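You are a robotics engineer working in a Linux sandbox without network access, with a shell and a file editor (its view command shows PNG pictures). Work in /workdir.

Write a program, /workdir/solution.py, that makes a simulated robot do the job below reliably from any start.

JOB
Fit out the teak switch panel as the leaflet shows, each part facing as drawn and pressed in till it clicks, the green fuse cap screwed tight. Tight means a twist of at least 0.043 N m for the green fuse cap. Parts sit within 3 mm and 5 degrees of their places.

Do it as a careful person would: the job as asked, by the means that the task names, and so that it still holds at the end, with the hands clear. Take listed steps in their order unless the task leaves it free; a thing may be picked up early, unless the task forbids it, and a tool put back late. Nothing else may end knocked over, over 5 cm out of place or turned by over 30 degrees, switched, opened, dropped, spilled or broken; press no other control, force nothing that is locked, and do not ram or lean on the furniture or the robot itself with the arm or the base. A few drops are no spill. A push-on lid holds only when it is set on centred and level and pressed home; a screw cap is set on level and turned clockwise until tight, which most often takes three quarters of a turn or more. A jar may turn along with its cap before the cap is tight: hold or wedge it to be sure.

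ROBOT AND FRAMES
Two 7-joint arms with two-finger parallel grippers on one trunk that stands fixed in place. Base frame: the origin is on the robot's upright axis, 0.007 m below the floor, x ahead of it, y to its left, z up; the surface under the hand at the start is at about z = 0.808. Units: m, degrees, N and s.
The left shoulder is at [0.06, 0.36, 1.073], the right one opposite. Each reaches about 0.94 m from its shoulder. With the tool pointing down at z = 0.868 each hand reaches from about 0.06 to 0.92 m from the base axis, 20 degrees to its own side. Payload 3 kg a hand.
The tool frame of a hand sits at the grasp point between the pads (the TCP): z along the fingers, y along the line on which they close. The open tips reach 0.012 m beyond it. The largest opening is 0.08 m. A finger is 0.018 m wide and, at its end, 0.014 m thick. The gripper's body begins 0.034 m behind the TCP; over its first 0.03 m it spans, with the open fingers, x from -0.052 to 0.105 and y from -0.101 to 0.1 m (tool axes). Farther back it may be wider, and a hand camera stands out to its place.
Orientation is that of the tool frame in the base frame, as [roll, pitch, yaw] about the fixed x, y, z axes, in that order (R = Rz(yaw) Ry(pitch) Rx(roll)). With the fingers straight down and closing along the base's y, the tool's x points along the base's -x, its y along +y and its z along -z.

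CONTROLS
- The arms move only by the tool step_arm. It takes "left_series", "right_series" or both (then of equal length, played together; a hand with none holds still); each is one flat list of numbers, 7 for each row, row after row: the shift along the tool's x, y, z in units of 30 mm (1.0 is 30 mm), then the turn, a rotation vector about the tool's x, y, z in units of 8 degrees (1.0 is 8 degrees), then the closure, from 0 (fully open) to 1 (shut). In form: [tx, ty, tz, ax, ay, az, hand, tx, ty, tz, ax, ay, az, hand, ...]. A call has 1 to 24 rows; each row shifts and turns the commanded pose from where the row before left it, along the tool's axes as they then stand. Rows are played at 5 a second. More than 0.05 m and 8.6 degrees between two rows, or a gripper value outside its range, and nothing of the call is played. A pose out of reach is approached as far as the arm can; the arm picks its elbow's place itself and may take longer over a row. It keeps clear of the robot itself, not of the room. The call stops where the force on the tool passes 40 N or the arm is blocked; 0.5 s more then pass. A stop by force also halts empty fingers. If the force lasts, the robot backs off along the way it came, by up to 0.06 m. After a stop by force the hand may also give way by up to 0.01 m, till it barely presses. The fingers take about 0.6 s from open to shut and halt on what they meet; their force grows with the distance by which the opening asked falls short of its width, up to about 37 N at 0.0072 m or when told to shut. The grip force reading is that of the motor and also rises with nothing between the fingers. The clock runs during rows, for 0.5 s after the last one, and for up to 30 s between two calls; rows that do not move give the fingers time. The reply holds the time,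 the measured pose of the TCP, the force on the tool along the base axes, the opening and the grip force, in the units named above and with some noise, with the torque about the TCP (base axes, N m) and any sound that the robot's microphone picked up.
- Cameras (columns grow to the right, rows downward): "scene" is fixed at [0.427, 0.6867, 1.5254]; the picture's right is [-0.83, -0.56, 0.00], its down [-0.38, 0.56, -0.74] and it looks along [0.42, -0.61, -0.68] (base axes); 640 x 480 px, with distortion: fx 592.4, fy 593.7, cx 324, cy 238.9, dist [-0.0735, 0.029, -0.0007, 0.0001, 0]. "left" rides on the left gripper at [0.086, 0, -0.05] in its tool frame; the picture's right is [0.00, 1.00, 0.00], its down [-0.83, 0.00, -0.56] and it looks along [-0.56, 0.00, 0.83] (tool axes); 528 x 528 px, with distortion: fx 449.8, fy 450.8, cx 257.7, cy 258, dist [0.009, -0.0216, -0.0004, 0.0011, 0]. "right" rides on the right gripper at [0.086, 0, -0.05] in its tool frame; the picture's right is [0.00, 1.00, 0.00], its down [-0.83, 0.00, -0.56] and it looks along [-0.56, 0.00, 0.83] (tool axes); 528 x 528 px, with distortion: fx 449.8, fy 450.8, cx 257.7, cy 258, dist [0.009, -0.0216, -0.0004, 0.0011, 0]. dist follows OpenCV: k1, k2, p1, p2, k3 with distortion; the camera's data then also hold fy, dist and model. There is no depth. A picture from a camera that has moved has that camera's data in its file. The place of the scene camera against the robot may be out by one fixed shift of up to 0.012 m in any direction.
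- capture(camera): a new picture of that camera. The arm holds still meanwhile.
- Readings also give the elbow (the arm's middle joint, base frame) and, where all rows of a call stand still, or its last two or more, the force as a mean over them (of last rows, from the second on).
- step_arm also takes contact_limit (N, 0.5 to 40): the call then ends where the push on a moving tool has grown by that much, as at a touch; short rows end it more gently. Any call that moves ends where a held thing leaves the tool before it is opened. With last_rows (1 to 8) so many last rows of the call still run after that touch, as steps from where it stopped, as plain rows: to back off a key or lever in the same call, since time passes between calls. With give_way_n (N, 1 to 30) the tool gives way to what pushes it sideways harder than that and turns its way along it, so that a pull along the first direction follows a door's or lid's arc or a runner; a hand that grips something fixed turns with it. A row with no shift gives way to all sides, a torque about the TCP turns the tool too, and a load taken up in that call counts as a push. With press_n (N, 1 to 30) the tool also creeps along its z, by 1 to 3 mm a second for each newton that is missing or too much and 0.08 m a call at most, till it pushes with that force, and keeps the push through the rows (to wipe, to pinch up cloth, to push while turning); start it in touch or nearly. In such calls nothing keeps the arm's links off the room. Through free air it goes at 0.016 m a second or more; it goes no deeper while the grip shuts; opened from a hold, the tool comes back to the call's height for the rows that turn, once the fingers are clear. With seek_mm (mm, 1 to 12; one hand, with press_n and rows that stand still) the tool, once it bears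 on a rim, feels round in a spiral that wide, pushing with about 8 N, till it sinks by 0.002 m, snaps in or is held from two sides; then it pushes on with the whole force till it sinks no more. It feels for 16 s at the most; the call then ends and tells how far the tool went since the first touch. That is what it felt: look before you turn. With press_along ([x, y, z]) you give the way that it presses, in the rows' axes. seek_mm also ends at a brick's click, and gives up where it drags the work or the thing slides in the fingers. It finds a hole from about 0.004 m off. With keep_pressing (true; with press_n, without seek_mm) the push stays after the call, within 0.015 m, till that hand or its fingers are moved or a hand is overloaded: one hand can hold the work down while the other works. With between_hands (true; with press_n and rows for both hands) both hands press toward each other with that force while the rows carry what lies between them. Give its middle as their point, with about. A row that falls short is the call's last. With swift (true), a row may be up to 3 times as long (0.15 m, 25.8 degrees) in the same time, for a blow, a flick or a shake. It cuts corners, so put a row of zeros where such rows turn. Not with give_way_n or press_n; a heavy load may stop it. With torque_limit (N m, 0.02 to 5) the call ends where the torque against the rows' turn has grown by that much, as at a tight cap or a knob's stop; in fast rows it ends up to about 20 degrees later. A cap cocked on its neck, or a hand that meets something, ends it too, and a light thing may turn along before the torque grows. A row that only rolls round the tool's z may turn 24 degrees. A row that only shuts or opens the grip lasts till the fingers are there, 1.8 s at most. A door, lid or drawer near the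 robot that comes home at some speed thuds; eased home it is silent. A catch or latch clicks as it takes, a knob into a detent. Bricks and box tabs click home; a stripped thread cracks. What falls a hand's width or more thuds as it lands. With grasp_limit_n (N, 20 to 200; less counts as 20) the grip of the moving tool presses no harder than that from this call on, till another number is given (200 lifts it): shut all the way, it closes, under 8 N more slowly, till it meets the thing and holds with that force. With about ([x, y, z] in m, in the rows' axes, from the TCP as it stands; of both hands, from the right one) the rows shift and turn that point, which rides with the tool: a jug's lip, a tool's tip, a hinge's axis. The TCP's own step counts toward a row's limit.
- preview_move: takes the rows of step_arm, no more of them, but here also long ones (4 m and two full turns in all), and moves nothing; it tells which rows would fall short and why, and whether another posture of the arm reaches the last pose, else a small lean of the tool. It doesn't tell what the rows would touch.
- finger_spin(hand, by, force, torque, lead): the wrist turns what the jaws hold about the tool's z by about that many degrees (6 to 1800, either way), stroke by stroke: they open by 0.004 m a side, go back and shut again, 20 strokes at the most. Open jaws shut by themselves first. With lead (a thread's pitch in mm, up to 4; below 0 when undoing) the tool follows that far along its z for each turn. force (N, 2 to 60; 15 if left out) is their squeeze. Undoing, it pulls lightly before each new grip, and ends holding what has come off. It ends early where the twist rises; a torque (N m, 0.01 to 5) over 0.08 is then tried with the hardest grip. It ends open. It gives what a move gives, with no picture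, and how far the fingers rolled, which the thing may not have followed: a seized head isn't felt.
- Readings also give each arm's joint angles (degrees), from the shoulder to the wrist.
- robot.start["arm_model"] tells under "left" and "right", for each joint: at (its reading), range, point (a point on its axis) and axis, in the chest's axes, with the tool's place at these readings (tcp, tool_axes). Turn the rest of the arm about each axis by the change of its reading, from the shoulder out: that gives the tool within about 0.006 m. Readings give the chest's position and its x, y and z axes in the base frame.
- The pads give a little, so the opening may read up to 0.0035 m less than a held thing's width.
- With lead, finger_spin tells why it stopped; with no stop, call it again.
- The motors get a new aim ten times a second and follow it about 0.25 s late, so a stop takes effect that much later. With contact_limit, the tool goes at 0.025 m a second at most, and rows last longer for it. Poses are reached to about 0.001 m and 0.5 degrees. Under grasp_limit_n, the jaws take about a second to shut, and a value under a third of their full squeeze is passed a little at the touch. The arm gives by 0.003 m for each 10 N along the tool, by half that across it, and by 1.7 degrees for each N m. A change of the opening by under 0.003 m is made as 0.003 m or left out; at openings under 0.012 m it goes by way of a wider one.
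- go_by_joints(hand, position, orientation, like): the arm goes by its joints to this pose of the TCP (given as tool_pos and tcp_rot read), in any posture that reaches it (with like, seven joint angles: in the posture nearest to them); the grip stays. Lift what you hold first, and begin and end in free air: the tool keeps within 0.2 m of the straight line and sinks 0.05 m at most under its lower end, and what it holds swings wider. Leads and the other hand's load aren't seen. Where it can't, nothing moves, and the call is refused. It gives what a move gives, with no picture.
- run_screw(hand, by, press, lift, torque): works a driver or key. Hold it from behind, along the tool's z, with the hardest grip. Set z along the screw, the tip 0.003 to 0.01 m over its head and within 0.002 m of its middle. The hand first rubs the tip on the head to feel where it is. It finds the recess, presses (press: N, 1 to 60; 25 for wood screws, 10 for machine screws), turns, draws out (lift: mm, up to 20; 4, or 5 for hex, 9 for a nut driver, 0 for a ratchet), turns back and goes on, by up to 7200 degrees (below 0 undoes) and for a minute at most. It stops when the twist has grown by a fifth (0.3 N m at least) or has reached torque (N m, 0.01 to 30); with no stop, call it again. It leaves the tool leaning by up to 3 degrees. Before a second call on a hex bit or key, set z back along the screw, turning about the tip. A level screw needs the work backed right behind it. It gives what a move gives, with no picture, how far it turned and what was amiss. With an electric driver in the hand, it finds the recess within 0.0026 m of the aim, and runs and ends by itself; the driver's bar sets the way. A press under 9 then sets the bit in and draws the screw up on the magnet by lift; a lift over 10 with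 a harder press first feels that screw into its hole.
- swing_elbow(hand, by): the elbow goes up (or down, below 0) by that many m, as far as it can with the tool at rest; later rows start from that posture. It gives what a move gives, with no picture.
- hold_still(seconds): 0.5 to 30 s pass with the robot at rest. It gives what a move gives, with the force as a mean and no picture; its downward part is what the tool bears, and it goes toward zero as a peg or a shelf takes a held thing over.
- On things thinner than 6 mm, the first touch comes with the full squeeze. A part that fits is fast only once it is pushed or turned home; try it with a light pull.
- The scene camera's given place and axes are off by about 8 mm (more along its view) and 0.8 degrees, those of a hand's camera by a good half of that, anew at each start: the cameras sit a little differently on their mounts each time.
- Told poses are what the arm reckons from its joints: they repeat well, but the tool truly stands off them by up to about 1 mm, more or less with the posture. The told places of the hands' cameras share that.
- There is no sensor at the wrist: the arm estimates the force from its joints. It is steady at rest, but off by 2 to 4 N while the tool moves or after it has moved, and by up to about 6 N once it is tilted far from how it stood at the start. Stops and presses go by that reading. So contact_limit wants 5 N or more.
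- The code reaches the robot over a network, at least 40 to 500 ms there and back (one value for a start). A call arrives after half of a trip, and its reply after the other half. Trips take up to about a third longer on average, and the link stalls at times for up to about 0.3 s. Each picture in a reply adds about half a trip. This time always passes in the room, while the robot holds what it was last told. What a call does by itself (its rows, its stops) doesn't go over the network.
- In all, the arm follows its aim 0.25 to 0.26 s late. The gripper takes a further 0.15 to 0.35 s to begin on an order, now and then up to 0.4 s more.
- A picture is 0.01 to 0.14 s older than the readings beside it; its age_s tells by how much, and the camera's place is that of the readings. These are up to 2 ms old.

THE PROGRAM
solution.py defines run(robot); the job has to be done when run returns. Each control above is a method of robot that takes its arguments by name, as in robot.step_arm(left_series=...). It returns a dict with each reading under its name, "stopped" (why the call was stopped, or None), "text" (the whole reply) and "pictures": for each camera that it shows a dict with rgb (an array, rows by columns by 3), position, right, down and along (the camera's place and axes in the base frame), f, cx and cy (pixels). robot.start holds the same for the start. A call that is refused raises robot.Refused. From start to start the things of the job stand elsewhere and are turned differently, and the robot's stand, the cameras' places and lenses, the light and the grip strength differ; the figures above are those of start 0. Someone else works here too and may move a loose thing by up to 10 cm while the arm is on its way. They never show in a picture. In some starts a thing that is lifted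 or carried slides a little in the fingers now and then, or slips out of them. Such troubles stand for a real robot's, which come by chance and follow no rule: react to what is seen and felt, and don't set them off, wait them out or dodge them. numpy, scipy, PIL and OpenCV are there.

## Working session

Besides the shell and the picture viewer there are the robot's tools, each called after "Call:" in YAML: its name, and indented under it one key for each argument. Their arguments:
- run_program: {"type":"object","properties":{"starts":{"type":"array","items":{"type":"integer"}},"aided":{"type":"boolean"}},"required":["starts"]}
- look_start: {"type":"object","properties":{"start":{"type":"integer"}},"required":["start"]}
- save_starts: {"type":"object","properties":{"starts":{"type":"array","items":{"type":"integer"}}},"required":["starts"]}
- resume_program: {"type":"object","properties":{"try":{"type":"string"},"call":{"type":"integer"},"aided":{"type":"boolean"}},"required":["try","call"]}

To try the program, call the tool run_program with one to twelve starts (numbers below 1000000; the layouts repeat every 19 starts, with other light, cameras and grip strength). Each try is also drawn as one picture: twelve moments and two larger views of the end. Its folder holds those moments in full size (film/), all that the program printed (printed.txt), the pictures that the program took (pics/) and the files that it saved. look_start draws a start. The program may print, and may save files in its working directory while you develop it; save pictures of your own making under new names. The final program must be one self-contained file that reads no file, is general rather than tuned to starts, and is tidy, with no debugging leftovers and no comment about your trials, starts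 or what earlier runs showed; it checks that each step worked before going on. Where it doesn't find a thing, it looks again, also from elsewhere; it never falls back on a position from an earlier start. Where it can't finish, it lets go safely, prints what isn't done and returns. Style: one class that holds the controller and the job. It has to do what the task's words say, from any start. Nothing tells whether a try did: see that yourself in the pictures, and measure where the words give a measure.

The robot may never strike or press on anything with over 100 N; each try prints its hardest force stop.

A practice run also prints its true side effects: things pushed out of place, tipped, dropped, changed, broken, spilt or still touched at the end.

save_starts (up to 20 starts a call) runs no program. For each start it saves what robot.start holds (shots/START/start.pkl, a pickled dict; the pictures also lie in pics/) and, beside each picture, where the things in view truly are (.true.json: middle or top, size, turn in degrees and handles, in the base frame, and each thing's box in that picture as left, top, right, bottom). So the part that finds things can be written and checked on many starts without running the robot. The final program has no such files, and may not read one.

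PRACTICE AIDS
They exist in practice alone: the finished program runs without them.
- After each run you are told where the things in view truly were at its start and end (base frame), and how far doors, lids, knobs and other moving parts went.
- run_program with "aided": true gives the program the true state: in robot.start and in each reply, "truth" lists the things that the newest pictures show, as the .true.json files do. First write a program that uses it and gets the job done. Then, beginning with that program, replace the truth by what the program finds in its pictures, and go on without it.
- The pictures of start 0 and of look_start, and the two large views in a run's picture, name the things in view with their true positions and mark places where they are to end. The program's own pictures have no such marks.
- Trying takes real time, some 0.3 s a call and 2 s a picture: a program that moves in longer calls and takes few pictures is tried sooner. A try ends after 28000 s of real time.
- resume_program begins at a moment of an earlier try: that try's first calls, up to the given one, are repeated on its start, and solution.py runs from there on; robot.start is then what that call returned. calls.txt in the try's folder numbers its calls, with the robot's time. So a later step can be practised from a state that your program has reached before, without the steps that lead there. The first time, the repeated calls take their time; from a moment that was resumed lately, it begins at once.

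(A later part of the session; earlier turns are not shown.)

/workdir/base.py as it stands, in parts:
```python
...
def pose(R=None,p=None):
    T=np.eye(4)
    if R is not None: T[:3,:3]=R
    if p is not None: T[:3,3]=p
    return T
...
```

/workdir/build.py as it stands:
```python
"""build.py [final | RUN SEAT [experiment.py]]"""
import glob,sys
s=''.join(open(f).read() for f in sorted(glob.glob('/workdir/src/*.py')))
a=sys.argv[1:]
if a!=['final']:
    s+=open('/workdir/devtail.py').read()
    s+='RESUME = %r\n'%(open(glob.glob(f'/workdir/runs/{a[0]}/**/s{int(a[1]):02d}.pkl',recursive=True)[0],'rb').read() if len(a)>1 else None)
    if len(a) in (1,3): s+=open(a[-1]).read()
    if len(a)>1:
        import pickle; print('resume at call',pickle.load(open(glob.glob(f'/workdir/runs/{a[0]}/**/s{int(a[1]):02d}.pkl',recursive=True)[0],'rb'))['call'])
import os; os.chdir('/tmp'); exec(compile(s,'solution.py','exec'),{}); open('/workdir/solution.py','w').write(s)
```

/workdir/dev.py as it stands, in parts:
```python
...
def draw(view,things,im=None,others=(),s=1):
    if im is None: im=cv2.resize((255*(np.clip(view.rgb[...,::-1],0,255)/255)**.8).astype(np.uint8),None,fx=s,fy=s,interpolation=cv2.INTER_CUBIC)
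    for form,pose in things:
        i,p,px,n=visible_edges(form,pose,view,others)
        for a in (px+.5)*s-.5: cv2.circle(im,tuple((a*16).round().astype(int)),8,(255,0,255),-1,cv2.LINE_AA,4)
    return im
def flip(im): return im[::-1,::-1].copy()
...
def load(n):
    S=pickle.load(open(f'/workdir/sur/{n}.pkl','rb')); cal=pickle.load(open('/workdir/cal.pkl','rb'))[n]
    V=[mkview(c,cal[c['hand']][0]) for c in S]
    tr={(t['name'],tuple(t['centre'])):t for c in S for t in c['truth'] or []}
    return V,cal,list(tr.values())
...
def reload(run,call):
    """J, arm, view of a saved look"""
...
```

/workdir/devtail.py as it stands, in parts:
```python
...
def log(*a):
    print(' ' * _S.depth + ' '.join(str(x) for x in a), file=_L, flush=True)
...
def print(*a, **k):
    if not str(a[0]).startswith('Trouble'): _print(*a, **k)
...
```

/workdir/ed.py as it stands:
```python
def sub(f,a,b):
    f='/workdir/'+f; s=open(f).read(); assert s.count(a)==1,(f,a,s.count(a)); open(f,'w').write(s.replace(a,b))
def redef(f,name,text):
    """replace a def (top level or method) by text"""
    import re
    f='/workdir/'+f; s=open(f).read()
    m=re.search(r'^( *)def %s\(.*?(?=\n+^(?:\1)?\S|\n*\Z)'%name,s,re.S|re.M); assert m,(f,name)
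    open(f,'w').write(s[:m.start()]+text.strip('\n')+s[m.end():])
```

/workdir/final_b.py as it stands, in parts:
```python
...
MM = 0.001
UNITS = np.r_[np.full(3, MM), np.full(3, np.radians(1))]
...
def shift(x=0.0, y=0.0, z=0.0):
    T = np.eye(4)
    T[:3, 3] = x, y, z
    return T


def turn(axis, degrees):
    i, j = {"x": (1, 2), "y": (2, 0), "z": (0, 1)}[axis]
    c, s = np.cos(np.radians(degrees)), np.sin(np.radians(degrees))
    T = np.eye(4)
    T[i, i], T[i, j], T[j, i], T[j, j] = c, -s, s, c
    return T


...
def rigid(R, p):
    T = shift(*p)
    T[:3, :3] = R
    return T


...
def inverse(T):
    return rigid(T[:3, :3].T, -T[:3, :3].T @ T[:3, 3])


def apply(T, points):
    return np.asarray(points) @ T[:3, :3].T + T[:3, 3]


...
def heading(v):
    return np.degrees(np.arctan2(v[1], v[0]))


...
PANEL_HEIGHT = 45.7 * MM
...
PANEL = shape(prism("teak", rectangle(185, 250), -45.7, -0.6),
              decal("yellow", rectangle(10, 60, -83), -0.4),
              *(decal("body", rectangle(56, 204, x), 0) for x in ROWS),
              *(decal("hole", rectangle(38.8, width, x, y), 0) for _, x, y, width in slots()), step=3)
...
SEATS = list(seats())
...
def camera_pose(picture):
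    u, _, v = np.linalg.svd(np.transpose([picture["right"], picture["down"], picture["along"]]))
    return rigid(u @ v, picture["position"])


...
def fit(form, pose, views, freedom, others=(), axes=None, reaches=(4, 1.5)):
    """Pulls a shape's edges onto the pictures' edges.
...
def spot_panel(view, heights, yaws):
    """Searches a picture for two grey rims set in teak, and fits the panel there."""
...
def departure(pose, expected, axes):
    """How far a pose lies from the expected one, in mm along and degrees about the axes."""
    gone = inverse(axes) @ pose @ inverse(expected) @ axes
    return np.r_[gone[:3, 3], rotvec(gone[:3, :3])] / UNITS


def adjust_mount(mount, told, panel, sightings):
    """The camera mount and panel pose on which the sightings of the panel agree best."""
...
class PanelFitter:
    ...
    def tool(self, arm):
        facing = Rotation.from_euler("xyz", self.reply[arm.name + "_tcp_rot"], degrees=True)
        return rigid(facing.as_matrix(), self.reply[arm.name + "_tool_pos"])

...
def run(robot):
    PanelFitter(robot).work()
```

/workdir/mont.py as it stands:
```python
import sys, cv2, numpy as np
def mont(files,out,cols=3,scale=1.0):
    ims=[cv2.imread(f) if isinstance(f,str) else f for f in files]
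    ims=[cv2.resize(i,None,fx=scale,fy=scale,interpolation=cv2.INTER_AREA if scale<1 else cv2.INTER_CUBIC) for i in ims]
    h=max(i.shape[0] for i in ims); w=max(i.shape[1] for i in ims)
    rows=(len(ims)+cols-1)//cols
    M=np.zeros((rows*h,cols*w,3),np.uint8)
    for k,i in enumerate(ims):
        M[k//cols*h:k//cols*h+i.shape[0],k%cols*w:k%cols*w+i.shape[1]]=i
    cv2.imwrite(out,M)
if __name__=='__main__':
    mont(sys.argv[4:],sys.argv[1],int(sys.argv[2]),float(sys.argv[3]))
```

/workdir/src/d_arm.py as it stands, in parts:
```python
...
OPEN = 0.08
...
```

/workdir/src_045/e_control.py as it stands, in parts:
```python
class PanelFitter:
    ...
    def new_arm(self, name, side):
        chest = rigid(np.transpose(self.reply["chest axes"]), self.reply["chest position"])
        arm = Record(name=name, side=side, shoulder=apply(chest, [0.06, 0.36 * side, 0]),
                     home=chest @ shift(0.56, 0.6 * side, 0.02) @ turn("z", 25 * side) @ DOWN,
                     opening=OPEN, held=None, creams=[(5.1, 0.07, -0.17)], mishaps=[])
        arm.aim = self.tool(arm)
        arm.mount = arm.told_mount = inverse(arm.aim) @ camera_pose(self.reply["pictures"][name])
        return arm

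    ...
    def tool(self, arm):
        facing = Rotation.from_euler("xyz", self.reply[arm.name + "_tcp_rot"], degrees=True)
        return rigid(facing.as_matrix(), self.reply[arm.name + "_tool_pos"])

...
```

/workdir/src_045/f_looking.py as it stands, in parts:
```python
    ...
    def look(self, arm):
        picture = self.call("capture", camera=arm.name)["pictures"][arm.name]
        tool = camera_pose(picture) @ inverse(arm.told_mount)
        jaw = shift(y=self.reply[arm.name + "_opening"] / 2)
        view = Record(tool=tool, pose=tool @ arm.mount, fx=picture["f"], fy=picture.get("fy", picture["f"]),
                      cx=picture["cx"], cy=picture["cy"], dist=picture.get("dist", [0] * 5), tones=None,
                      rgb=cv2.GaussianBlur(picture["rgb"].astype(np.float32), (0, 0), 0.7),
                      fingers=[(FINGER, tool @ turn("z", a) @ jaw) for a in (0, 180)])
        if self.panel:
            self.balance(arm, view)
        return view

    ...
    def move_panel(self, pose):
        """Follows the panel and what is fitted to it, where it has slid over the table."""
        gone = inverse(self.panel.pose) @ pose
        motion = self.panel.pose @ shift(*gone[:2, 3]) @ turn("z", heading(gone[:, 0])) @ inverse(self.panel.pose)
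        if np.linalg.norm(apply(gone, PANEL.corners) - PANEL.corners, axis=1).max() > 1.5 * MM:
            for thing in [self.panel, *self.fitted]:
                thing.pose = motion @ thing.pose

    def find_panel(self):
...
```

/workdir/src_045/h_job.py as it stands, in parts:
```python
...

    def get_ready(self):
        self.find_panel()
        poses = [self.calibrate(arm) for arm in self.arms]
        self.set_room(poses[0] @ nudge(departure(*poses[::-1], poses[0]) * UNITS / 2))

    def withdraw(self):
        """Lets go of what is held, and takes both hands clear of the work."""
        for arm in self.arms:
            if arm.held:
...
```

```bash
cd /workdir && cat src/c_vision.py
```

```text
# Pictures.

PATCH = 10
ASKEW = (4, 4, 4, 10, 10, 10)


def camera_pose(picture):
    u, _, v = np.linalg.svd(np.transpose([picture["right"], picture["down"], picture["along"]]))
    return rigid(u @ v, picture["position"])


def project(view, points):
    """The pixels of points, and whether they fall inside the picture."""
    p = (points - view.pose[:3, 3]) @ view.pose[:3, :3]
    z = np.maximum(p[..., 2], 0.01)
    x, y = np.clip(p[..., 0] / z, -1, 1), np.clip(p[..., 1] / z, -1, 1)
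    k1, k2, p1, p2, k3 = view.dist
    r = x * x + y * y
    gain = 1 + r * (k1 + r * (k2 + r * k3))
    u = view.fx * (x * gain + 2 * p1 * x * y + p2 * (r + 2 * x * x)) + view.cx
    v = view.fy * (y * gain + 2 * p2 * x * y + p1 * (r + 2 * y * y)) + view.cy
    rows, columns = view.rgb.shape[:2]
    inside = (z > 0.01) & (u > 2) & (u < columns - 3) & (v > 2) & (v < rows - 3)
    return np.stack([u, v], -1), inside


def sample(image, pixels):
    grid = pixels.reshape(-1, pixels.shape[-2], 2).astype(np.float32)
    values = cv2.remap(image, grid, None, cv2.INTER_LINEAR, borderMode=cv2.BORDER_REPLICATE)
    return values.reshape(pixels.shape[:-1] + image.shape[2:])


def hidden(points, eye, things):
    """Which points are covered, as seen from the eye, by any of the (shape, pose) pairs."""
    covered = np.zeros(len(points), bool)
    for form, pose in things:
        back = inverse(pose)
        p, e = apply(back, points), apply(back, eye)
        off = np.linalg.norm(np.cross(form.middle - e, unit(p - e)), axis=1)
        near = np.flatnonzero(off < form.radius)
        for planes in form.hulls if len(near) else ():
            start = p[near] @ planes[:, :3].T + planes[:, 3] + 0.25 * MM
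            slope = (e - p[near]) @ planes[:, :3].T + 1e-12
            t = -start / slope
            covered[near] |= np.where(slope < 0, t, 0).max(1) < np.where(slope > 0, t, 1).min(1)
    return covered


def visible_edges(form, pose, view, others):
    """Edge points in sight: their colours, places and pixels, and the picture normals that point off the piece."""
    eye = view.pose[:3, 3]
    sight = unit(apply(inverse(pose), eye) - form.edge)
    facing = np.einsum("nfk,nk->nf", form.edge_faces, sight) > 0
    fold = np.einsum("nk,nk->n", form.edge_faces[:, 0], form.edge_faces[:, 1])
    rounded = (fold > 0.8) & (fold < 0.999)
    points = apply(pose, form.edge)
    pixels, inside = project(view, points)
    index = np.flatnonzero(inside & facing.any(1) & ~(rounded & facing.all(1)))
    index = index[~hidden(points[index], eye, [(form, pose), *view.fingers, *others])]
    ahead = points[index] + 0.2 * MM * form.edge_way[index] @ pose[:3, :3].T
    way = unit(project(view, ahead)[0] - pixels[index]) * np.where(facing[index, :1], 1, -1)
    faces = form.edge_faces[index, 1 - facing[index, 0]] @ pose[:3, :3].T
    return shaded(form.edge_paint[index], faces), points[index], pixels[index], way @ [[0, 1], [-1, 0]]


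def edge_candidates(view, pixels, normals, reach, paints):
    """Offsets and strengths of the colour steps along each normal."""
    offsets = np.arange(-reach - 3, reach + 4.0)
    line = pixels[:, None] + offsets[:, None] * normals[:, None]
    along = np.c_[normals[:, 1], -normals[:, 0]][:, None]
    colours = sum(sample(view.rgb, line + k * along) for k in (-1.5, 0, 1.5)) / 3
    change = colours[:, 2:] - colours[:, :-2]
    change = np.linalg.norm(change - 0.4 * change.mean(-1, keepdims=True), axis=-1)
    before, here, after = change[:, 1:-3], change[:, 2:-2], change[:, 3:-1]
    peak = (here > before) & (here >= after)
    fine = 0.5 * (after - before) / np.where(peak, 2 * here - before - after + 1e-6, np.inf)
    contrast = here / (colours[:, 3:-3].mean(-1) + 40)
    strength = peak * contrast ** 2 / (contrast ** 2 + 0.07 ** 2)
    if view.tones is not None:
        inner = evidence(sample(view.tones, line[:, :-6]), paints[:, None], 1.7, view.close)
        strength *= 0.62 + 0.38 * inner
    return offsets[3:-3] + fine, strength


def fit(form, pose, views, freedom, others=(), axes=None, reaches=(4, 1.5)):
    """Pulls a shape's edges onto the pictures' edges.

    freedom holds how far the shape may lie from where it is expected, in mm along and in degrees
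    about the given axes. The result tells the pose, the share of edge points that found an edge,
    and how sharply each of the six directions was measured.
    """
    prior = np.diag(1 / np.maximum(freedom, 1e-3) ** 2)
    axes = shift(*apply(pose, form.middle)) if axes is None else axes
    expected = pose
    result = Record(pose=pose, support=0.0, sharpness=np.zeros((6, 6)))
    for reach in reaches:
        gone = departure(pose, expected, axes)
        lines = []
        for view in views:
            paints, points, pixels, normals = visible_edges(form, pose, view, others)
            if len(points) < 8:
                continue
            moves = [np.broadcast_to(a, points.shape) for a in axes[:3, :3].T]
            moves += [np.cross(a, points - axes[:3, 3]) for a in axes[:3, :3].T]
            moved = project(view, points + np.array(moves) * UNITS[:, None, None] / 10)[0]
            slopes = 10 * ((moved - pixels) * normals).sum(-1).T
            scale = MM * view.fx / np.linalg.norm(points.mean(0) - view.pose[:3, 3])
            span, blur = max(reach * scale, 2.5), max(0.27 * scale, 0.8)
            found = edge_candidates(view, pixels, normals, int(span + 2), paints)
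            lines.append((slopes, span, blur, *found))
        if not lines:
            break
        step = np.zeros(6)
        for share in np.linspace(1, 0, 8):
            sharpness, pull, support = np.zeros((6, 6)), np.zeros(6), []
            for slopes, span, blur, offsets, strength in lines:
                width = blur * (span / 2 / blur) ** share
                nearness = np.exp(-0.5 * ((offsets - (slopes @ step)[:, None]) / width) ** 2)
                weight = strength * nearness
                support.append(weight.max(1))
                weight /= (weight.sum(1, keepdims=True) + 0.25) * 6 * width ** 2
                sharpness += slopes.T @ (slopes * weight.sum(1)[:, None])
                pull += slopes.T @ (weight * offsets).sum(1)
            step = np.linalg.solve(sharpness + prior, pull - prior @ gone)
        pose = axes @ nudge(step * UNITS) @ inverse(axes) @ pose
        support = np.concatenate(support)
        result = Record(pose=pose, support=support.mean(), sharpness=sharpness)
    return result


def traced(form, pose, view):
    """How much of a shape's edge is in sight, and how much of that is found; edges that coincide count once."""
    paints, _, pixels, normals = visible_edges(form, pose, view, ())
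    if len(pixels) == 0:
        return 0, 0
    offsets, strength = edge_candidates(view, pixels, normals, 4, paints)
    apart = pixels[:, None] - pixels
    alike = np.exp(-(apart * normals).sum(-1) ** 2 / 6 - (apart ** 2).sum(-1) / 100)
    share = 1 / alike.sum(1)
    return share.sum(), share @ (strength * np.exp(-offsets ** 2 / 5)).max(1)


def ground_grid(frame, x_range, y_range, step):
    """Points that cover a rectangle of a frame's xy plane."""
    x, y = np.meshgrid(np.arange(*x_range, step), np.arange(*y_range, step), indexing="ij")
    return apply(frame, np.stack([x, y, 0 * x], -1))


def stamp(points, weights, step):
    """A correlation kernel that holds weights at the given xy offsets."""
    cells = np.round(points[:, :2] / step).astype(int)
    half = np.abs(cells).max(0)
    kernel = np.zeros(2 * half + 1, np.float32)
    np.add.at(kernel, tuple((cells + half).T), weights)
    return kernel


def spot_panel(view, heights, yaws):
    """Searches a picture for two grey rims set in teak, and fits the panel there."""
    up = PANEL.dot_normal[:, 2] > 0.9
    teak, rim = (up & (PANEL.dot_paint == list(PAINTS).index(p)) for p in ("teak", "body"))
    weights = teak / teak.sum() - rim / rim.sum()
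    redness = np.clip(np.log((view.rgb[..., 0] + 8) / (view.rgb[..., 1] + 8)), 0, 0.4) - 0.2
    guesses = []
    for z in heights:
        grid = ground_grid(shift(z=z), (0.35, 1.1), (-0.5, 0.5), 3 * MM)
        pixels, inside = project(view, grid)
        plan = cv2.blur(sample(redness, pixels) * inside, (2, 2))
        for yaw in yaws:
            kernel = stamp(apply(turn("z", yaw), PANEL.dot), weights, 3 * MM)
            score = cv2.filter2D(plan, -1, kernel, borderType=cv2.BORDER_CONSTANT)
            best = np.unravel_index(score.argmax(), score.shape)
            guesses.append((score[best], shift(*grid[best]) @ turn("z", yaw)))
    guesses.sort(key=lambda guess: -guess[0])
    fits = [fit(PANEL, pose, [view], [15, 15, 15, 1.5, 1.5, 4], axes=pose, reaches=(6, 4, 2, 1.2))
            for _, pose in guesses[:4]]
    return max(fits, key=lambda found: found.support)


def departure(pose, expected, axes):
    """How far a pose lies from the expected one, in mm along and degrees about the axes."""
    gone = inverse(axes) @ pose @ inverse(expected) @ axes
    return np.r_[gone[:3, 3], rotvec(gone[:3, :3])] / UNITS


def adjust_mount(mount, told, panel, sightings):
    """The camera mount and panel pose on which the sightings of the panel agree best."""
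    def poses(v):
        return mount @ nudge(v[:6] * UNITS), panel @ nudge(v[6:] * UNITS)

    def misfit(v):
        camera, pose = poses(v)
        rows = [departure(camera, told, told) / [5, 5, 5, 0.5, 0.5, 0.5], np.degrees(pose[2, :2]) / 0.03]
        for tool, seen, weight in sightings:
            rows.append(weight @ departure(tool @ camera @ seen, pose, pose))
        return np.concatenate(rows)

    return poses(least_squares(misfit, np.zeros(12), loss="soft_l1", f_scale=2, diff_step=1e-4).x)
```

```bash
cd /workdir && sed -n 40,80p dev.py; cat t_view.py; grep -E 'sight panel' runs/049_start102/log.txt | cut -c1-80 | awk '{printf "%s%s%s %s | ", $3,$4,$5,$NF}'; echo; cat > t_y.py <<'E'
from dev import *
import re
last=None
for f in sorted(glob.glob('runs/049_start102/v*.pkl')):
    st=pickle.load(open(f,'rb'))['state']
    if st['table'] is None: continue
    d=departure(st['panel'],st['table']@shift(z=PANEL_HEIGHT),st['panel']).round(1)
    k=(tuple(d),tuple((st['table'][:3,3]/MM).round(1)))
    if k!=last: print(f[-8:-4],d,st['table'][:3,3]/MM,heading(st['table'][:,0]).round(2)); last=k
for a in st['arms']: print(a['name'],departure(a['mount'],a['told_mount'],a['told_mount']))
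print([(p['name'],(apply(inverse(st['table']),p['pose'][:3,3])/MM).round().tolist()) for p in st['loose']])
E
python t_y.py; python t_view.py 049_102:949 049_102:1014 049_102:1095 049_102:862
```

```text
    for x in np.arange(-.2,.36,.1): im[int((x-xr[0])/step),::4]=(0,255,0)
    for y in np.arange(-.4,.41,.1): im[::4,int((y-yr[0])/step)]=(0,255,0)
    return flip(im)
def ray(v,u,w):
    d=cv2.undistortPoints(np.array([[[u,w]]],float),np.array([[v.fx,0,v.cx],[0,v.fy,v.cy],[0,0,1]]),np.array(v.dist,float))[0,0]
    return v.pose[:3,:3]@np.r_[d,1]
def tune(make,dims,cases,steps=(1,.5,.25),freedom=(2,2,2,1,1,2)):
    dims=list(dims)
    def sc(d,keep=False):
        f=make(*d); r=[fit(f,c[0],c[1],list(freedom),c[2],reaches=(1.2,)) for c in cases]
        if keep:
            for c,x in zip(cases,r): c[0]=x.pose
        return np.mean([x.support for x in r])
    for st in steps:
        best=sc(dims,True)
        for i in range(len(dims)):
            for sg in (1,-1):
                while 1:
                    d=list(dims); d[i]+=sg*st; s=sc(d)
                    if s<=best: break
                    best,dims=s,d
        print(np.round(dims,2),round(best,3))
    return dims
def room(P):
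    G=P@shift(z=-PANEL_HEIGHT)
    return G,[(PANEL,P),(LEAFLET,G@shift(.132,0,.005)@turn('y',-70))]
def tone(v,G,fixed):
    g=ground_grid(G,(-.135,.26),(-.385,.385),.005).reshape(-1,3)
    px,ins=project(v,g); ins[ins]=~hidden(g[ins]+[0,0,.001],v.pose[:3,3],fixed+v.fingers)
    v.tones=tones_of(v.rgb)-cream_of(v.rgb,px[ins])[0]; v.tones[(v.rgb.max(-1) > 248) & (v.rgb.min(-1) > 200), 1:] = PAINTS['white'][1:3]
def reload(run,call):
    """J, arm, view of a saved look"""
    d=pickle.load(open(f'/workdir/runs/{run}/v{call:04d}.pkl','rb')); st=d['state']
    J=PanelFitter.__new__(PanelFitter); J.seats=list(seats()); J.sounds=''; J.chance=np.random.default_rng(0); J.balks=0
    fat=lambda x: Record(**x,views=[],form=SHAPES[x['name']])
    J.loose=[fat(x) for x in st['loose']]; J.fitted=[fat(x) for x in st['fitted']]
    J.arms=[Record(**dict(a,held=a['held'] and fat(a['held']))) for a in st['arms']]
    J.panel=None
    if st['panel'] is not None: J.set_room(st['table'] @ shift(z=PANEL_HEIGHT) if 'table' in st else st['panel']); J.panel.pose = st['panel']; J.map_out()
    arm=[a for a in J.arms if a.name==d['hand']][0]; v=d['view']
    if not hasattr(arm,'creams'):
"""t_view.py run:call ...  -> /tmp/a.png with everything the program believed"""
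from dev import *
ims=[]
for a in sys.argv[1:]:
    run,call=a.split(':'); run=run.replace('_','_start') if 'start' not in run else run
    J,arm,v=reload(run,int(call))
    th=J.things(J.leaflet)+([(arm.held.form,v.tool@inverse(arm.held.grasp))] if arm.held else [])
    im=draw(v,[])
    for t in th: draw(v,[t],im,[o for o in th if o is not t])
    im=flip(im); cv2.putText(im,a,(3,20),0,.6,(0,255,255),2); ims.append(im)
mont(ims,'/tmp/a.png',min(4,len(ims)),.8 if len(ims)>3 else 1)
[0.0,0.0,1.34, 0.37 | [0.0,-0.0,1.89, 0.61 | [0.0,0.0,1.76, 0.26 | [0.01,0.41,1.3, 0.22 | [0.0,-0.0,1.32, 0.24 | [0.0,0.0,1.53, 0.24 | [0.0,-0.0,1.71, 0.42 | [-0.0,0.0,1.94, 0.47 | [-0.0,-0.0,1.52, 0.49 | [-0.0,0.0,2.13, 0.75 | [-0.0,0.0,2.31, 0.48 | [-0.0,0.0,1.99, 0.43 | [-0.0,-0.0,2.29, 0.38 | [-0.0,0.0,2.1, 0.50 | [-0.0,-0.0,1.94, 0.44 | [-0.0,0.0,2.38, 0.59 | [-0.0,-0.0,2.32, 0.56 | [0.0,-0.0,2.14, 0.58 | [-0.0,0.0,2.01, 0.43 | [-0.0,0.0,-1.1, 0.52 | [-0.0,-0.0,-1.54, 0.36 | [0.0,0.0,1.79, 0.37 | [-0.0,-0.0,2.32, 0.38 | [0.0,-0.0,2.5, 0.52 | [-0.0,0.0,2.16, 0.40 | [-0.0,0.0,1.9, 0.38 | [-0.0,0.03,2.5, 0.36 | 
0007 [ 0. -0.  0.  0.  0.  0.] [714.508 -93.014 807.596] -6.36
0043 [ 0. -0.  0.  0.  0. -0.] [713.128 -87.508 802.105] -6.01
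0082 [ 1.1  0.8  0.   0.  -0.   0.1] [713.128 -87.508 802.105] -6.01
0124 [ 0.1  1.   0.   0.  -0.   0.2] [713.128 -87.508 802.105] -6.01
0170 [ 0.5 -0.9  0.   0.   0.   0. ] [713.128 -87.508 802.105] -6.01
0186 [ 0.7 -0.2  0.   0.  -0.   0. ] [713.128 -87.508 802.105] -6.01
0229 [ 0.6 -0.8  0.  -0.   0.  -0. ] [713.128 -87.508 802.105] -6.01
0258 [ 0.9  1.1  0.   0.  -0.   0.2] [713.128 -87.508 802.105] -6.01
0312 [ 1.4  4.   0.   0.  -0.   0.4] [713.128 -87.508 802.105] -6.01
0338 [ 1.4  2.7  0.   0.  -0.   0.3] [713.128 -87.508 802.105] -6.01
0349 [ 1.9  3.2  0.   0.  -0.   0.3] [713.128 -87.508 802.105] -6.01
0375 [ 1.6  3.2 -0.   0.  -0.   0.4] [713.128 -87.508 802.105] -6.01
0389 [ 1.7  3.6  0.  -0.  -0.   0.4] [713.128 -87.508 802.105] -6.01
0432 [ 1.6  3.5  0.  -0.  -0.   0.3] [713.128 -87.508 802.105] -6.01
0446 [ 1.6  3.4  0.  -0.  -0.   0.3] [713.128 -87.508 802.105] -6.01
0486 [ 1.6  2.6 -0.   0.  -0.   0.4] [713.128 -87.508 802.105] -6.01
0499 [1.5 3.4 0.  0.  0.  0.4] [713.128 -87.508 802.105] -6.01
0547 [ 1.4  2.9  0.  -0.  -0.   0.3] [713.128 -87.508 802.105] -6.01
0560 [ 1.4  3.4  0.   0.  -0.   0.2] [713.128 -87.508 802.105] -6.01
0584 [ 0.8  3.   0.  -0.  -0.   0.2] [713.128 -87.508 802.105] -6.01
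0595 [ 0.5  3.2  0.  -0.   0.   0.1] [713.128 -87.508 802.105] -6.01
0624 [ 1.2  3.7  0.  -0.   0.   0.1] [713.128 -87.508 802.105] -6.01
0636 [1.  3.6 0.  0.  0.  0.1] [713.128 -87.508 802.105] -6.01
0664 [ 0.6  2.6  0.  -0.  -0.  -0. ] [713.128 -87.508 802.105] -6.01
0676 [0.2 3.3 0.  0.  0.  0. ] [713.128 -87.508 802.105] -6.01
0723 [1.1 2.7 0.  0.  0.  0.2] [713.128 -87.508 802.105] -6.01
0737 [1.1 3.5 0.  0.  0.  0. ] [713.128 -87.508 802.105] -6.01
0762 [1.5 3.7 0.  0.  0.  0.1] [713.128 -87.508 802.105] -6.01
0774 [1.  3.5 0.  0.  0.  0.2] [713.128 -87.508 802.105] -6.01
0809 [0.9 2.4 0.  0.  0.  0.2] [713.128 -87.508 802.105] -6.01
0851 [0.2 4.2 0.  0.  0.  0.3] [713.128 -87.508 802.105] -6.01
0880 [0.1 2.8 0.  0.  0.  0.3] [713.128 -87.508 802.105] -6.01
0921 [0.2 5.  0.  0.  0.  0.4] [713.128 -87.508 802.105] -6.01
1004 [0.2 6.9 0.  0.  0.  0.6] [713.128 -87.508 802.105] -6.01
1067 [ 0.7 17.9  0.2  0.   0.   0.3] [713.128 -87.508 802.105] -6.01
1149 [ 19.8 498.8   5.4   0.    0.    0. ] [713.128 -87.508 802.105] -6.01
right [ 4.853 -2.145  2.589  0.155  0.106 -0.352]
left [-5.876 -1.616 -2.035 -0.28  -0.592  0.563]
[('cover frame', [162.0, 261.0, -2.0]), ('block', [3.0, -335.0, 15.0]), ('bell push', [-70.0, 183.0, 10.0]), ('switch', [-60.0, -197.0, 24.0]), ('socket guard', [206.0, -261.0, 10.0]), ('knob', [-83.0, 244.0, -1.0]), ('fuse cap', [-81.0, -272.0, 10.0])]
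```

View /tmp/a.png

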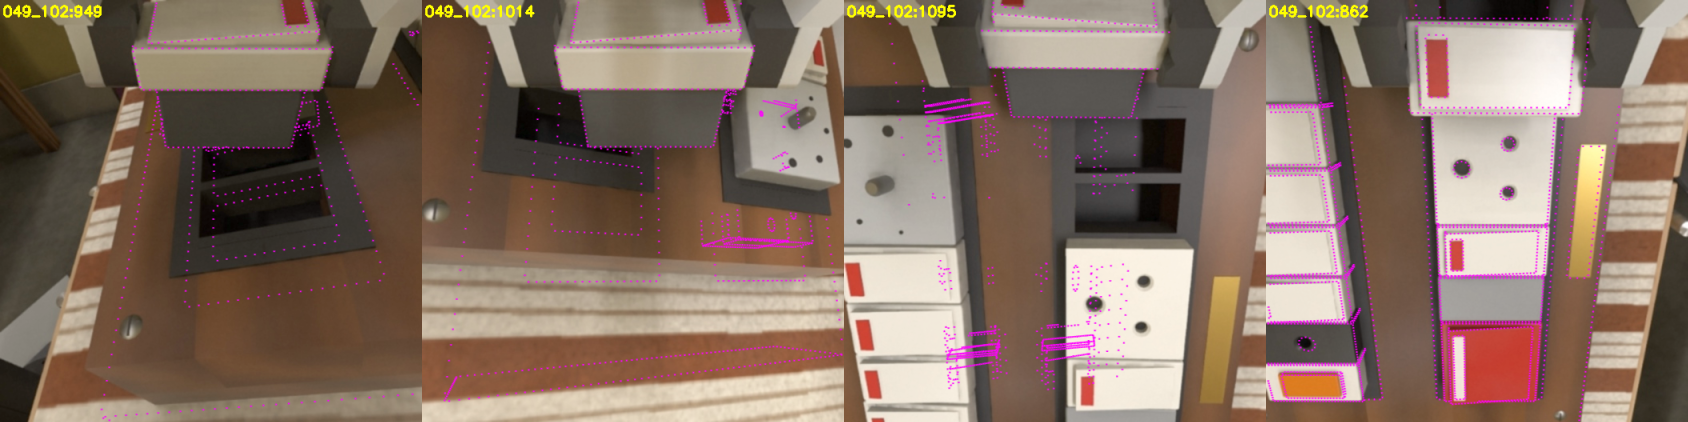

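```bash
cd /workdir && sed -n 80,90p dev.py; grep -n -A22 '^def colour_match' src/c_vision2.py; grep -n -A16 '^def examine' src/c_vision2.py;  grep -n -A4 '^def rating' src/c_vision2.py; grep -n -A22 '^def assembly' src/b_shapes.py; grep -n -B1 -A22 '^def panel_shape\|^PANEL =' src/b_shapes.py | head -60
```

```text
    if not hasattr(arm,'creams'):
        for f in sorted(glob.glob(f'/workdir/runs/{run}/v*.pkl'))[11:23]:
            e=pickle.load(open(f,'rb'))
            if e['hand']==arm.name: arm.creams=getattr(arm,'creams',[])+[a['light'] for a in e['state']['arms'] if a['name']==arm.name]
    C=v['tool']@arm.told_mount
    pic=dict(rgb=cv2.imdecode(d['jpg'],1),position=C[:3,3],right=C[:3,0],down=C[:3,1],along=C[:3,2],f=v['fx'],fy=v['fy'],cx=v['cx'],cy=v['cy'],dist=v['dist'])
    J.robot=Record(capture=lambda camera:{'text':'','pictures':{camera:pic}}); J.reply={arm.name+'_opening':d['opening']}
    g=cv2.GaussianBlur; cv2.GaussianBlur=lambda a,*k:a
    try: view=J.look(arm)
    finally: cv2.GaussianBlur=g
    return J,arm,view
35:def colour_match(form, pose, views, others=()):
36-    """The colour evidence for a shape at a pose, summed over its area in sight, and that area."""
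37-    points, normals = apply(pose, form.dot), form.dot_normal @ pose[:3, :3].T
38-    models = shaded(form.dot_paint, normals)
39-    total = sight = 0.0
40-    for view in views:
41-        eye = view.pose[:3, 3]
42-        pixels, inside = project(view, points)
43-        slant = (unit(eye - points) * normals).sum(1)
44-        index = np.flatnonzero(inside & (slant > 0.15))
45-        index = index[~hidden(points[index], eye, [(form, pose), *view.fingers, *others])]
46-        if len(index):
47-            tones, area = sample(view.tones, pixels[index]), (form.dot_area * slant)[index]
48-            shadows = np.outer([-0.3, -0.1, 0, 0.12, 0.25], [1, 0, 0])[:, None]
49-            sums = evidence(tones + shadows, models[index], 1.0, view.close) @ area
50-            total += (sums - np.array([0.25, 0.02, 0, 0.02, 0.06]) * area.sum()).max()
51-            sight += area.sum()
52-    return total, sight
53-
54-
55-def stem_match(pose, views, others):
56-    """From -1 to 1: whether the cap's shiny stem breaks the green of the right end, and not of the other."""
57-    votes = []
136:def examine(name, pose, views, others, freedom=(5, 5, 1, 2.5, 2.5, 10), reaches=(4, 2, 1.2), axes=None):
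137-    """Fits a part near a pose and rates how well its edges and colours agree with the pictures."""
138-    form = SHAPES[name]
139-    views = [view for view in views if project(view, apply(pose, form.edge[::5]))[1].any()]
140-    part = fit(form, pose, views, freedom, others, axes, reaches)
141-    part.name, part.form = name, form
142-    colour, part.sight = colour_match(form, part.pose, views, others)
143-    if name == "fuse cap":
144-        colour += (0.35 * stem_match(part.pose, views, others) - 0.05) * part.sight
145-    part.colour = colour / (part.sight + 50)
146-    part.merit = colour + 1.5 * (part.support - 0.45) * part.sight
147-    return part
148-
149-
150-def rating(part):
151-    return part.colour + 2 * part.support
152-
150:def rating(part):
151-    return part.colour + 2 * part.support
152-
153-
154-def convincing(part):
210:def assembly(count):
211-    """The panel with its first so many parts, as one shape."""
212-    if count == 0:
213-        return PANEL
214-    whole, seat = Record(**vars(assembly(count - 1))), SEATS[count - 1]
215-    whole.hulls = whole.hulls + [hull @ inverse(seat.place) for hull in SHAPES[seat.name].hulls]
216-    part, R = SHAPES[seat.name], seat.place[:3, :3]
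217-    outside = part.edge[:, 2] >= 0
218-    added = {"edge": apply(seat.place, part.edge), "edge_way": part.edge_way @ R.T,
219-             "edge_faces": part.edge_faces @ R.T, "edge_paint": part.edge_paint}
220-    for key, values in added.items():
221-        setattr(whole, key, np.concatenate([getattr(whole, key), values[outside]]))
222-    return whole
223-
224-
225-@functools.cache
226-def rests(name):
227-    """The poses in which a part can rest on a level top, the upright one first."""
228-    form = SHAPES[name]
229-    planes = ConvexHull(form.corners - form.dot.mean(0)).equations
230-    downs, heights = planes[:, :3], -planes[:, 3]
231-    stable = downs[depth(planes, downs * heights[:, None]) < 1e-8]
232-    poses = []
198-BLOCK_HOLES = {"fuse cap": shift(), "socket guard": shift(50 * MM) @ turn("z", 90)}
199:PANEL = shape(prism("teak", rectangle(185, 250), -45.7, -0.6),
200-              decal("yellow", rectangle(10, 60, -83), -0.4),
201-              *(decal("body", rectangle(56, 204, x), 0) for x in ROWS),
202-              *(decal("hole", rectangle(38.8, width, x, y), 0) for _, x, y, width in slots()), step=3)
203-LEAFLET = shape(prism("white", rectangle(297, 420, 148.5), -1, 0), step=30)
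204-LEAFLET_PLACE = shift(0.132, 0, 0.005) @ turn("y", -70)
205-TABLE_MIDDLE, TABLE_HALF = np.array([0.0637, 0]), np.array([0.21, 0.4])
206-SEATS = list(seats())
207-
208-
209-@functools.cache
210-def assembly(count):
211-    """The panel with its first so many parts, as one shape."""
212-    if count == 0:
213-        return PANEL
214-    whole, seat = Record(**vars(assembly(count - 1))), SEATS[count - 1]
215-    whole.hulls = whole.hulls + [hull @ inverse(seat.place) for hull in SHAPES[seat.name].hulls]
216-    part, R = SHAPES[seat.name], seat.place[:3, :3]
217-    outside = part.edge[:, 2] >= 0
218-    added = {"edge": apply(seat.place, part.edge), "edge_way": part.edge_way @ R.T,
219-             "edge_faces": part.edge_faces @ R.T, "edge_paint": part.edge_paint}
220-    for key, values in added.items():
221-        setattr(whole, key, np.concatenate([getattr(whole, key), values[outside]]))
```

```bash
cd /workdir && cat > t_y.py <<'E'
from dev import *
import re
for c in (43,312,595,774,880,949,1014,1095):
    f=[v for v in sorted(glob.glob('runs/049_start102/v*.pkl')) if int(v[-8:-4])>=c][0]
    R=pickle.load(open(f,'rb'))['state']['panel'][:3,:3]; print(c,'%.1e'%abs(R.T@R-np.eye(3)).max(),end='; ')
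print()
e=lambda T:abs(T[:3,:3].T@T[:3,:3]-np.eye(3)).max()
for r in sorted(glob.glob('runs/04[359]_*')+glob.glob('runs/032_*')):
    L=open(r+'/log.txt').read().split('\n'); z={'l':[],'r':[]}
    for i,l in enumerate(L):
        m=re.search(r'sight panel \[(.*?)\]',l)
        if m:
            h=next((re.search(r'#\d+ +(\w+ )?([lr]) ',x) for x in L[i:] if re.search(r'#\d+ +(\w+ )?([lr]) ',x)),None)
            if h: z[h[2]].append(float(m[1].split(',')[2]))
    S=[pickle.load(open(f,'rb')) for f in sorted(glob.glob(r+'/s??.pkl'))]
    print(r[5:].replace('start',''),'r %.1f l %.1f'%(np.median(z['r']),np.median(z['l'])),'%.0e %.0e %.0e'%(e(S[-1]['panel']),max(e(p['pose']) for s in S for p in s['loose']),max(e(a[k]) for s in S for a in s['arms'] for k in('aim','mount'))),end=' | ')
E
python t_y.py
```

```text
43 4.4e-16; 312 6.1e-13; 595 3.2e-07; 774 2.1e-03; 880 5.9e-02; 949 1.9e-01; 1014 6.7e-01; 1095 3.7e+00; 
032_39 r 0.3 l 0.3 8e-11 1e-15 7e-16 | 032_40 r 0.2 l 1.1 3e-06 8e-16 9e-16 | 032_41 r 0.2 l 0.2 1e-10 1e-15 2e-14 | 032_42 r 0.3 l 0.4 1e-12 9e-16 5e-15 | 032_43 r 0.3 l 0.2 7e-15 2e-15 8e-16 | 032_44 r 0.3 l 0.8 1e-14 1e-15 1e-15 | 032_45 r 0.4 l 0.5 1e-14 1e-15 1e-15 | 032_46 r 0.4 l -0.1 3e-12 9e-16 8e-16 | 032_47 r 0.3 l 0.2 1e-12 1e-15 1e-15 | 032_48 r 0.2 l 0.2 2e-15 1e-14 2e-15 | 043_61 r 0.4 l 0.4 4e-10 1e-15 9e-16 | 043_63 r 0.0 l 0.2 8e-15 1e-15 2e-15 | 043_64 r -0.1 l 0.6 1e-11 2e-15 7e-16 | 043_66 r 0.5 l 0.4 3e-15 1e-15 1e-15 | 043_70 r 0.7 l 0.5 3e-09 1e-15 1e-15 | 043_71 r 0.4 l 0.2 2e-15 1e-14 2e-15 | 043_72 r 0.2 l 0.3 4e-12 1e-15 1e-15 | 043_74 r 0.1 l 0.6 2e-12 2e-14 9e-15 | 043_77 r 0.7 l -0.1 8e-15 1e-15 8e-15 | 043_78 r 0.3 l 0.2 2e-15 9e-16 1e-15 | 045_80 r -0.3 l 0.9 3e-10 1e-15 4e-12 | 045_81 r -0.2 l 0.5 3e-14 1e-15 2e-15 | 045_84 r 0.2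 l 0.3 3e-12 1e-15 3e-14 | 045_86 r 0.0 l 0.5 2e-15 1e-15 1e-15 | 045_88 r -0.1 l 0.3 6e-12 9e-16 7e-16 | 045_91 r 0.4 l 0.5 2e-15 1e-15 2e-15 | 045_92 r 0.7 l -0.0 2e-13 1e-15 8e-15 | 045_93 r 0.6 l 0.1 2e-10 3e-14 3e-15 | 045_94 r 0.5 l 0.0 2e-12 1e-15 8e-15 | 045_95 r 0.1 l 0.4 1e-15 2e-14 2e-15 | 045_96 r 0.9 l 0.0 2e-12 1e-15 2e-15 | 045_97 r 0.8 l 0.2 8e-12 2e-15 7e-16 | 049_102 r 2.0 l -1.3 1e+02 1e-15 1e-06 | 049_104 r 0.6 l 0.1 8e-13 1e-15 1e-15 | 
```

```bash
cd /workdir && cat > t_y.py <<'E'
from dev import *
import dev
def cal(run,show=True):
    F=sorted(glob.glob(f'runs/{run}/v*.pkl'))[1:11]; ims=[]; out=[]
    for hand in ('right','left'):
        S=[];mount=pose=None
        for f in F:
            J,arm,view=reload(run,int(f[-8:-4]))
            if arm.name!=hand: continue
            if mount is None: mount,pose=arm.told_mount,J.panel.pose
            view.pose=view.tool@mount; view.tones=None
            heights, yaws = pose[2, 3] + np.arange(-3, 4) * 6 * MM, heading(pose[:, 0]) + np.r_[-1.5, 0, 1.5]
            found = max(spot_panel(view, heights, yaws),fit(PANEL, pose, [view], (15, 15, 15, 1.5, 1.5, 4), axes=pose, reaches=(4, 2, 1.2)),key=lambda result: result.support)
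            ims.append(flip(draw(view,[(PANEL,found.pose)]))[60:470,40:490])
            doubt = np.linalg.inv(found.sharpness) + np.diag([0.3, 0.3, 0.3, 0.08, 0.08, 0.08]) ** 2
            S.append((view.tool, inverse(view.pose) @ found.pose, np.linalg.inv(np.linalg.cholesky(doubt)),found.support))
            if found.support>.6: mount,pose=adjust_mount(mount,arm.told_mount,pose,[s[:3] for s in S if s[3]>.6])
        m2,p2=adjust_mount(mount,arm.told_mount,pose,[s[:3] for s in S])
        print(run[:3]+run[9:],hand[0],[round(float(s[3]),2) for s in S],(pose[:3,3]/MM).round(1),'all',(p2[:3,3]/MM).round(1))
        if show:
            for s in S: print('    ',departure(s[0]@m2@s[1],p2,p2).round(2))
    if show: mont(ims,'/tmp/a.png',5,.7)
if __name__=='__main__': cal('049_start102')
E
python t_y.py
```

```text
049102 r [0.8, 0.78, 0.77, 0.83, 0.83] [713.5 -87.5 849.6] all [713.5 -87.5 849.6]
     [ 0.03  0.04  0.08 -0.04  0.01 -0.  ]
     [-0.11 -0.02 -0.2   0.07  0.06  0.02]
     [ 0.07  0.11 -0.18  0.06 -0.02  0.01]
     [ 0.03 -0.11  0.26  0.06 -0.   -0.01]
     [-0.   -0.05  0.04 -0.01  0.07 -0.  ]
049102 l [0.8, 0.76, 0.73, 0.84, 0.82] [712.8 -87.6 846.1] all [712.8 -87.6 846.1]
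     [ 0.12 -0.03 -0.61  0.1   0.16  0.03]
     [-0.12  0.19 -0.06  0.16  0.17  0.02]
     [-0.11 -0.23  0.04 -0.03  0.12 -0.02]
     [ 0.07 -0.11  0.34 -0.16  0.23 -0.02]
     [ 0.1   0.16  0.18  0.04  0.39 -0.01]
```

```bash
cd /workdir && python - <<'E'
from t_y import *
for r in ('032_start40','045_start80','043_start77','045_start96','045_start92','043_start61'): cal(r,False)
E
python - <<'E'
import os; os.chdir('/workdir')
from ed import *
sub('src/f_looking.py','''        motion = self.panel.pose @ shift(*gone[:2, 3]) @ turn("z", heading(gone[:, 0])) @ inverse(self.panel.pose)
''','')
sub('src/f_looking.py','''            for thing in [self.panel, *self.fitted]:
                thing.pose = motion @ thing.pose
''','''            self.panel.pose = self.panel.pose @ shift(*gone[:2, 3]) @ turn("z", heading(gone[:, 0]))
            for part, seat in zip(self.fitted, SEATS):
                part.pose = self.panel.pose @ seat.place
''')
E
```

```text
03240 r [0.79, 0.77, 0.77, 0.83, 0.81] [702.9 -30.  854.5] all [702.9 -30.  854.5]
03240 l [0.82, 0.76, 0.75, 0.87, 0.86] [702.4 -31.9 855.4] all [702.4 -31.9 855.4]
04580 r [0.82, 0.76, 0.76, 0.82, 0.81] [716.2 -59.4 847.2] all [716.2 -59.4 847.1]
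04580 l [0.74, 0.72, 0.71, 0.81, 0.81] [715.5 -58.5 848.8] all [715.5 -58.5 848.8]
04377 r [0.79, 0.73, 0.74, 0.81, 0.81] [706.9  21.4 843.9] all [706.9  21.4 843.9]
04377 l [0.83, 0.77, 0.75, 0.86, 0.85] [707.4  21.2 843.6] all [707.4  21.2 843.6]
04596 r [0.82, 0.78, 0.78, 0.85, 0.85] [707.8  22.1 846.6] all [707.8  22.1 846.5]
04596 l [0.81, 0.77, 0.75, 0.86, 0.86] [707.3  21.5 845.2] all [707.3  21.5 845.2]
04592 r [0.75, 0.74, 0.74, 0.8, 0.79] [713.8 -19.6 837.8] all [713.8 -19.6 837.7]
04592 l [0.8, 0.77, 0.74, 0.86, 0.84] [714.  -19.3 837.1] all [714.  -19.3 837.1]
04361 r [0.77, 0.75, 0.75, 0.81, 0.79] [715.5 -57.8 841.7] all [715.5 -57.8 841.6]
04361 l [0.81, 0.77, 0.76, 0.85, 0.85] [715.8 -58.5 841.6] all [715.8 -58.5 841.6]
```

```bash
cd /workdir && python - <<'E'
from ed import *
sub('src/e_control.py','opening=OPEN, held=None, creams=','bias=np.eye(4), opening=OPEN, held=None, creams=')
sub('src/e_control.py','        return rigid(facing.as_matrix(), self.reply[arm.name + "_tool_pos"])','        return arm.bias @ rigid(facing.as_matrix(), self.reply[arm.name + "_tool_pos"])')
sub('src/f_looking.py','tool = camera_pose(picture) @ inverse(arm.told_mount)','tool = arm.bias @ camera_pose(picture) @ inverse(arm.told_mount)')
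sub('src/h_job.py','''    def get_ready(self):
''','''    def get_ready(self):
        """Calibrates the hand cameras, and has both arms agree on where the panel stands."""
''')
sub('src/h_job.py','''poses[0]) * UNITS / 2))
''','''poses[0]) * UNITS / 2))
        for arm, pose in zip(self.arms, poses):
            arm.bias = shift(*self.panel.pose[:3, 3] - pose[:3, 3])
            arm.aim = arm.bias @ arm.aim
''')
sub('dev.py',"    C=v['tool']@arm.told_mount","    for a in J.arms: a.bias=getattr(a,'bias',np.eye(4))\n    C=inverse(arm.bias)@v['tool']@arm.told_mount")
E
grep -v -E '^[0-9]+ [0-9.]+ s (step_arm|capture|preview_move|swing_elbow|go_by_joints|finger_spin)$' runs/048_start104/calls.txt | head; python - <<'E'
# runs of consecutive short step_arm calls (press loops) in 048_104
L=[l.split() for l in open('/workdir/runs/048_start104/calls.txt') if l[0].isdigit()]
t=[float(l[1]) for l in L]; run=0; out=[]
for i,l in enumerate(L):
    if l[3]=='step_arm' and t[i]-t[i-1]<1.6: run+=1
    else:
        if run>=7: out.append((int(l[0]),run))
        run=0
print(out)
E
grep -h -E 'force on the tool pass|stopped in row' runs/04[359]_*/log.txt | grep -v 'left the tool' | grep -v seek_mm | cut -c1-200 | head; grep -h snap runs/04[359]_*/log.txt | sed -E 's/.*F \[(.*)\] op.*/\1/' | awk '{print $3}' | sort -n | tail -3;  grep -h -B1 snap runs/049_start104/log.txt | grep -v -E 'snap|^--' | sed -E 's/.*F \[(.*)\] op.*/\1/' | awk '{printf "%s ", $3}'
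```

```text
[(143, 7), (298, 7), (369, 8), (482, 7), (614, 7), (671, 8), (757, 7)]
   #271  r  [ 869.6 -353.1  824.3] F [ 0.7 -1.4  2.6] op 44.2 stopped in row 1 (right hand): the force on the tool passed its limit at 40 N (the readings are from after the stop); the commanded pose i
   #1062  r  [ 632.9 -369.1  821.2] F [-2.  -0.2  3.9] op 11.0 stopped in row 1 (right hand): the force on the tool passed its limit at 72 N (the readings are from after the stop); the commanded pose 
26.8
30.8
31.6
14.3 15.9 18.8 18. 18.8 18.7 20.5 17.2 16.7 21.6 8.5 18.7 12.8 13.6 11.9 12.7 16.9 
```

```bash
cd /workdir && python - <<'E'
L=[l.split() for l in open('/workdir/runs/048_start104/calls.txt') if l[0].isdigit()]
t=[float(l[1]) for l in L]
for i,l in enumerate(L):
    if l[3]=='capture' and all(L[i-k][3]=='step_arm' for k in (1,2,3,4)): print(l[0],[round(t[i-k]-t[i-k-1],1) for k in (4,3,2,1)],end='; ')
E
echo; python build.py
```

```text
95 [2.9, 2.0, 1.2, 1.4]; 114 [2.8, 1.8, 1.2, 1.2]; 153 [2.8, 2.0, 1.2, 1.0]; 173 [2.8, 1.9, 1.2, 1.2]; 235 [2.8, 1.9, 1.2, 1.4]; 271 [2.8, 1.9, 1.7, 1.2]; 309 [2.8, 2.0, 1.2, 1.4]; 327 [2.8, 2.1, 1.2, 1.4]; 379 [2.8, 1.9, 1.2, 1.0]; 397 [2.8, 1.8, 1.3, 1.4]; 436 [2.8, 1.8, 1.2, 1.1]; 454 [2.8, 1.9, 1.2, 1.4]; 492 [2.8, 2.0, 1.2, 1.4]; 533 [2.8, 2.5, 1.3, 1.4]; 570 [2.8, 2.0, 1.3, 1.2]; 587 [2.8, 1.8, 1.4, 1.4]; 624 [2.8, 2.2, 1.2, 1.2]; 642 [2.9, 2.4, 1.2, 1.2]; 682 [2.8, 2.4, 1.3, 1.4]; 726 [2.9, 1.8, 1.2, 1.4]; 745 [2.9, 2.2, 1.2, 1.4]; 784 [2.9, 2.0, 1.2, 1.2]; 801 [2.8, 1.9, 1.2, 1.4]; 851 [2.8, 2.0, 1.3, 1.4]; 901 [2.8, 2.6, 1.2, 1.5]; 937 [2.9, 2.6, 1.2, 1.2]; 974 [2.8, 1.8, 1.2, 1.5]; 1026 [2.8, 2.8, 1.2, 1.2]; 1046 [2.8, 2.0, 1.3, 1.2]; 
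```

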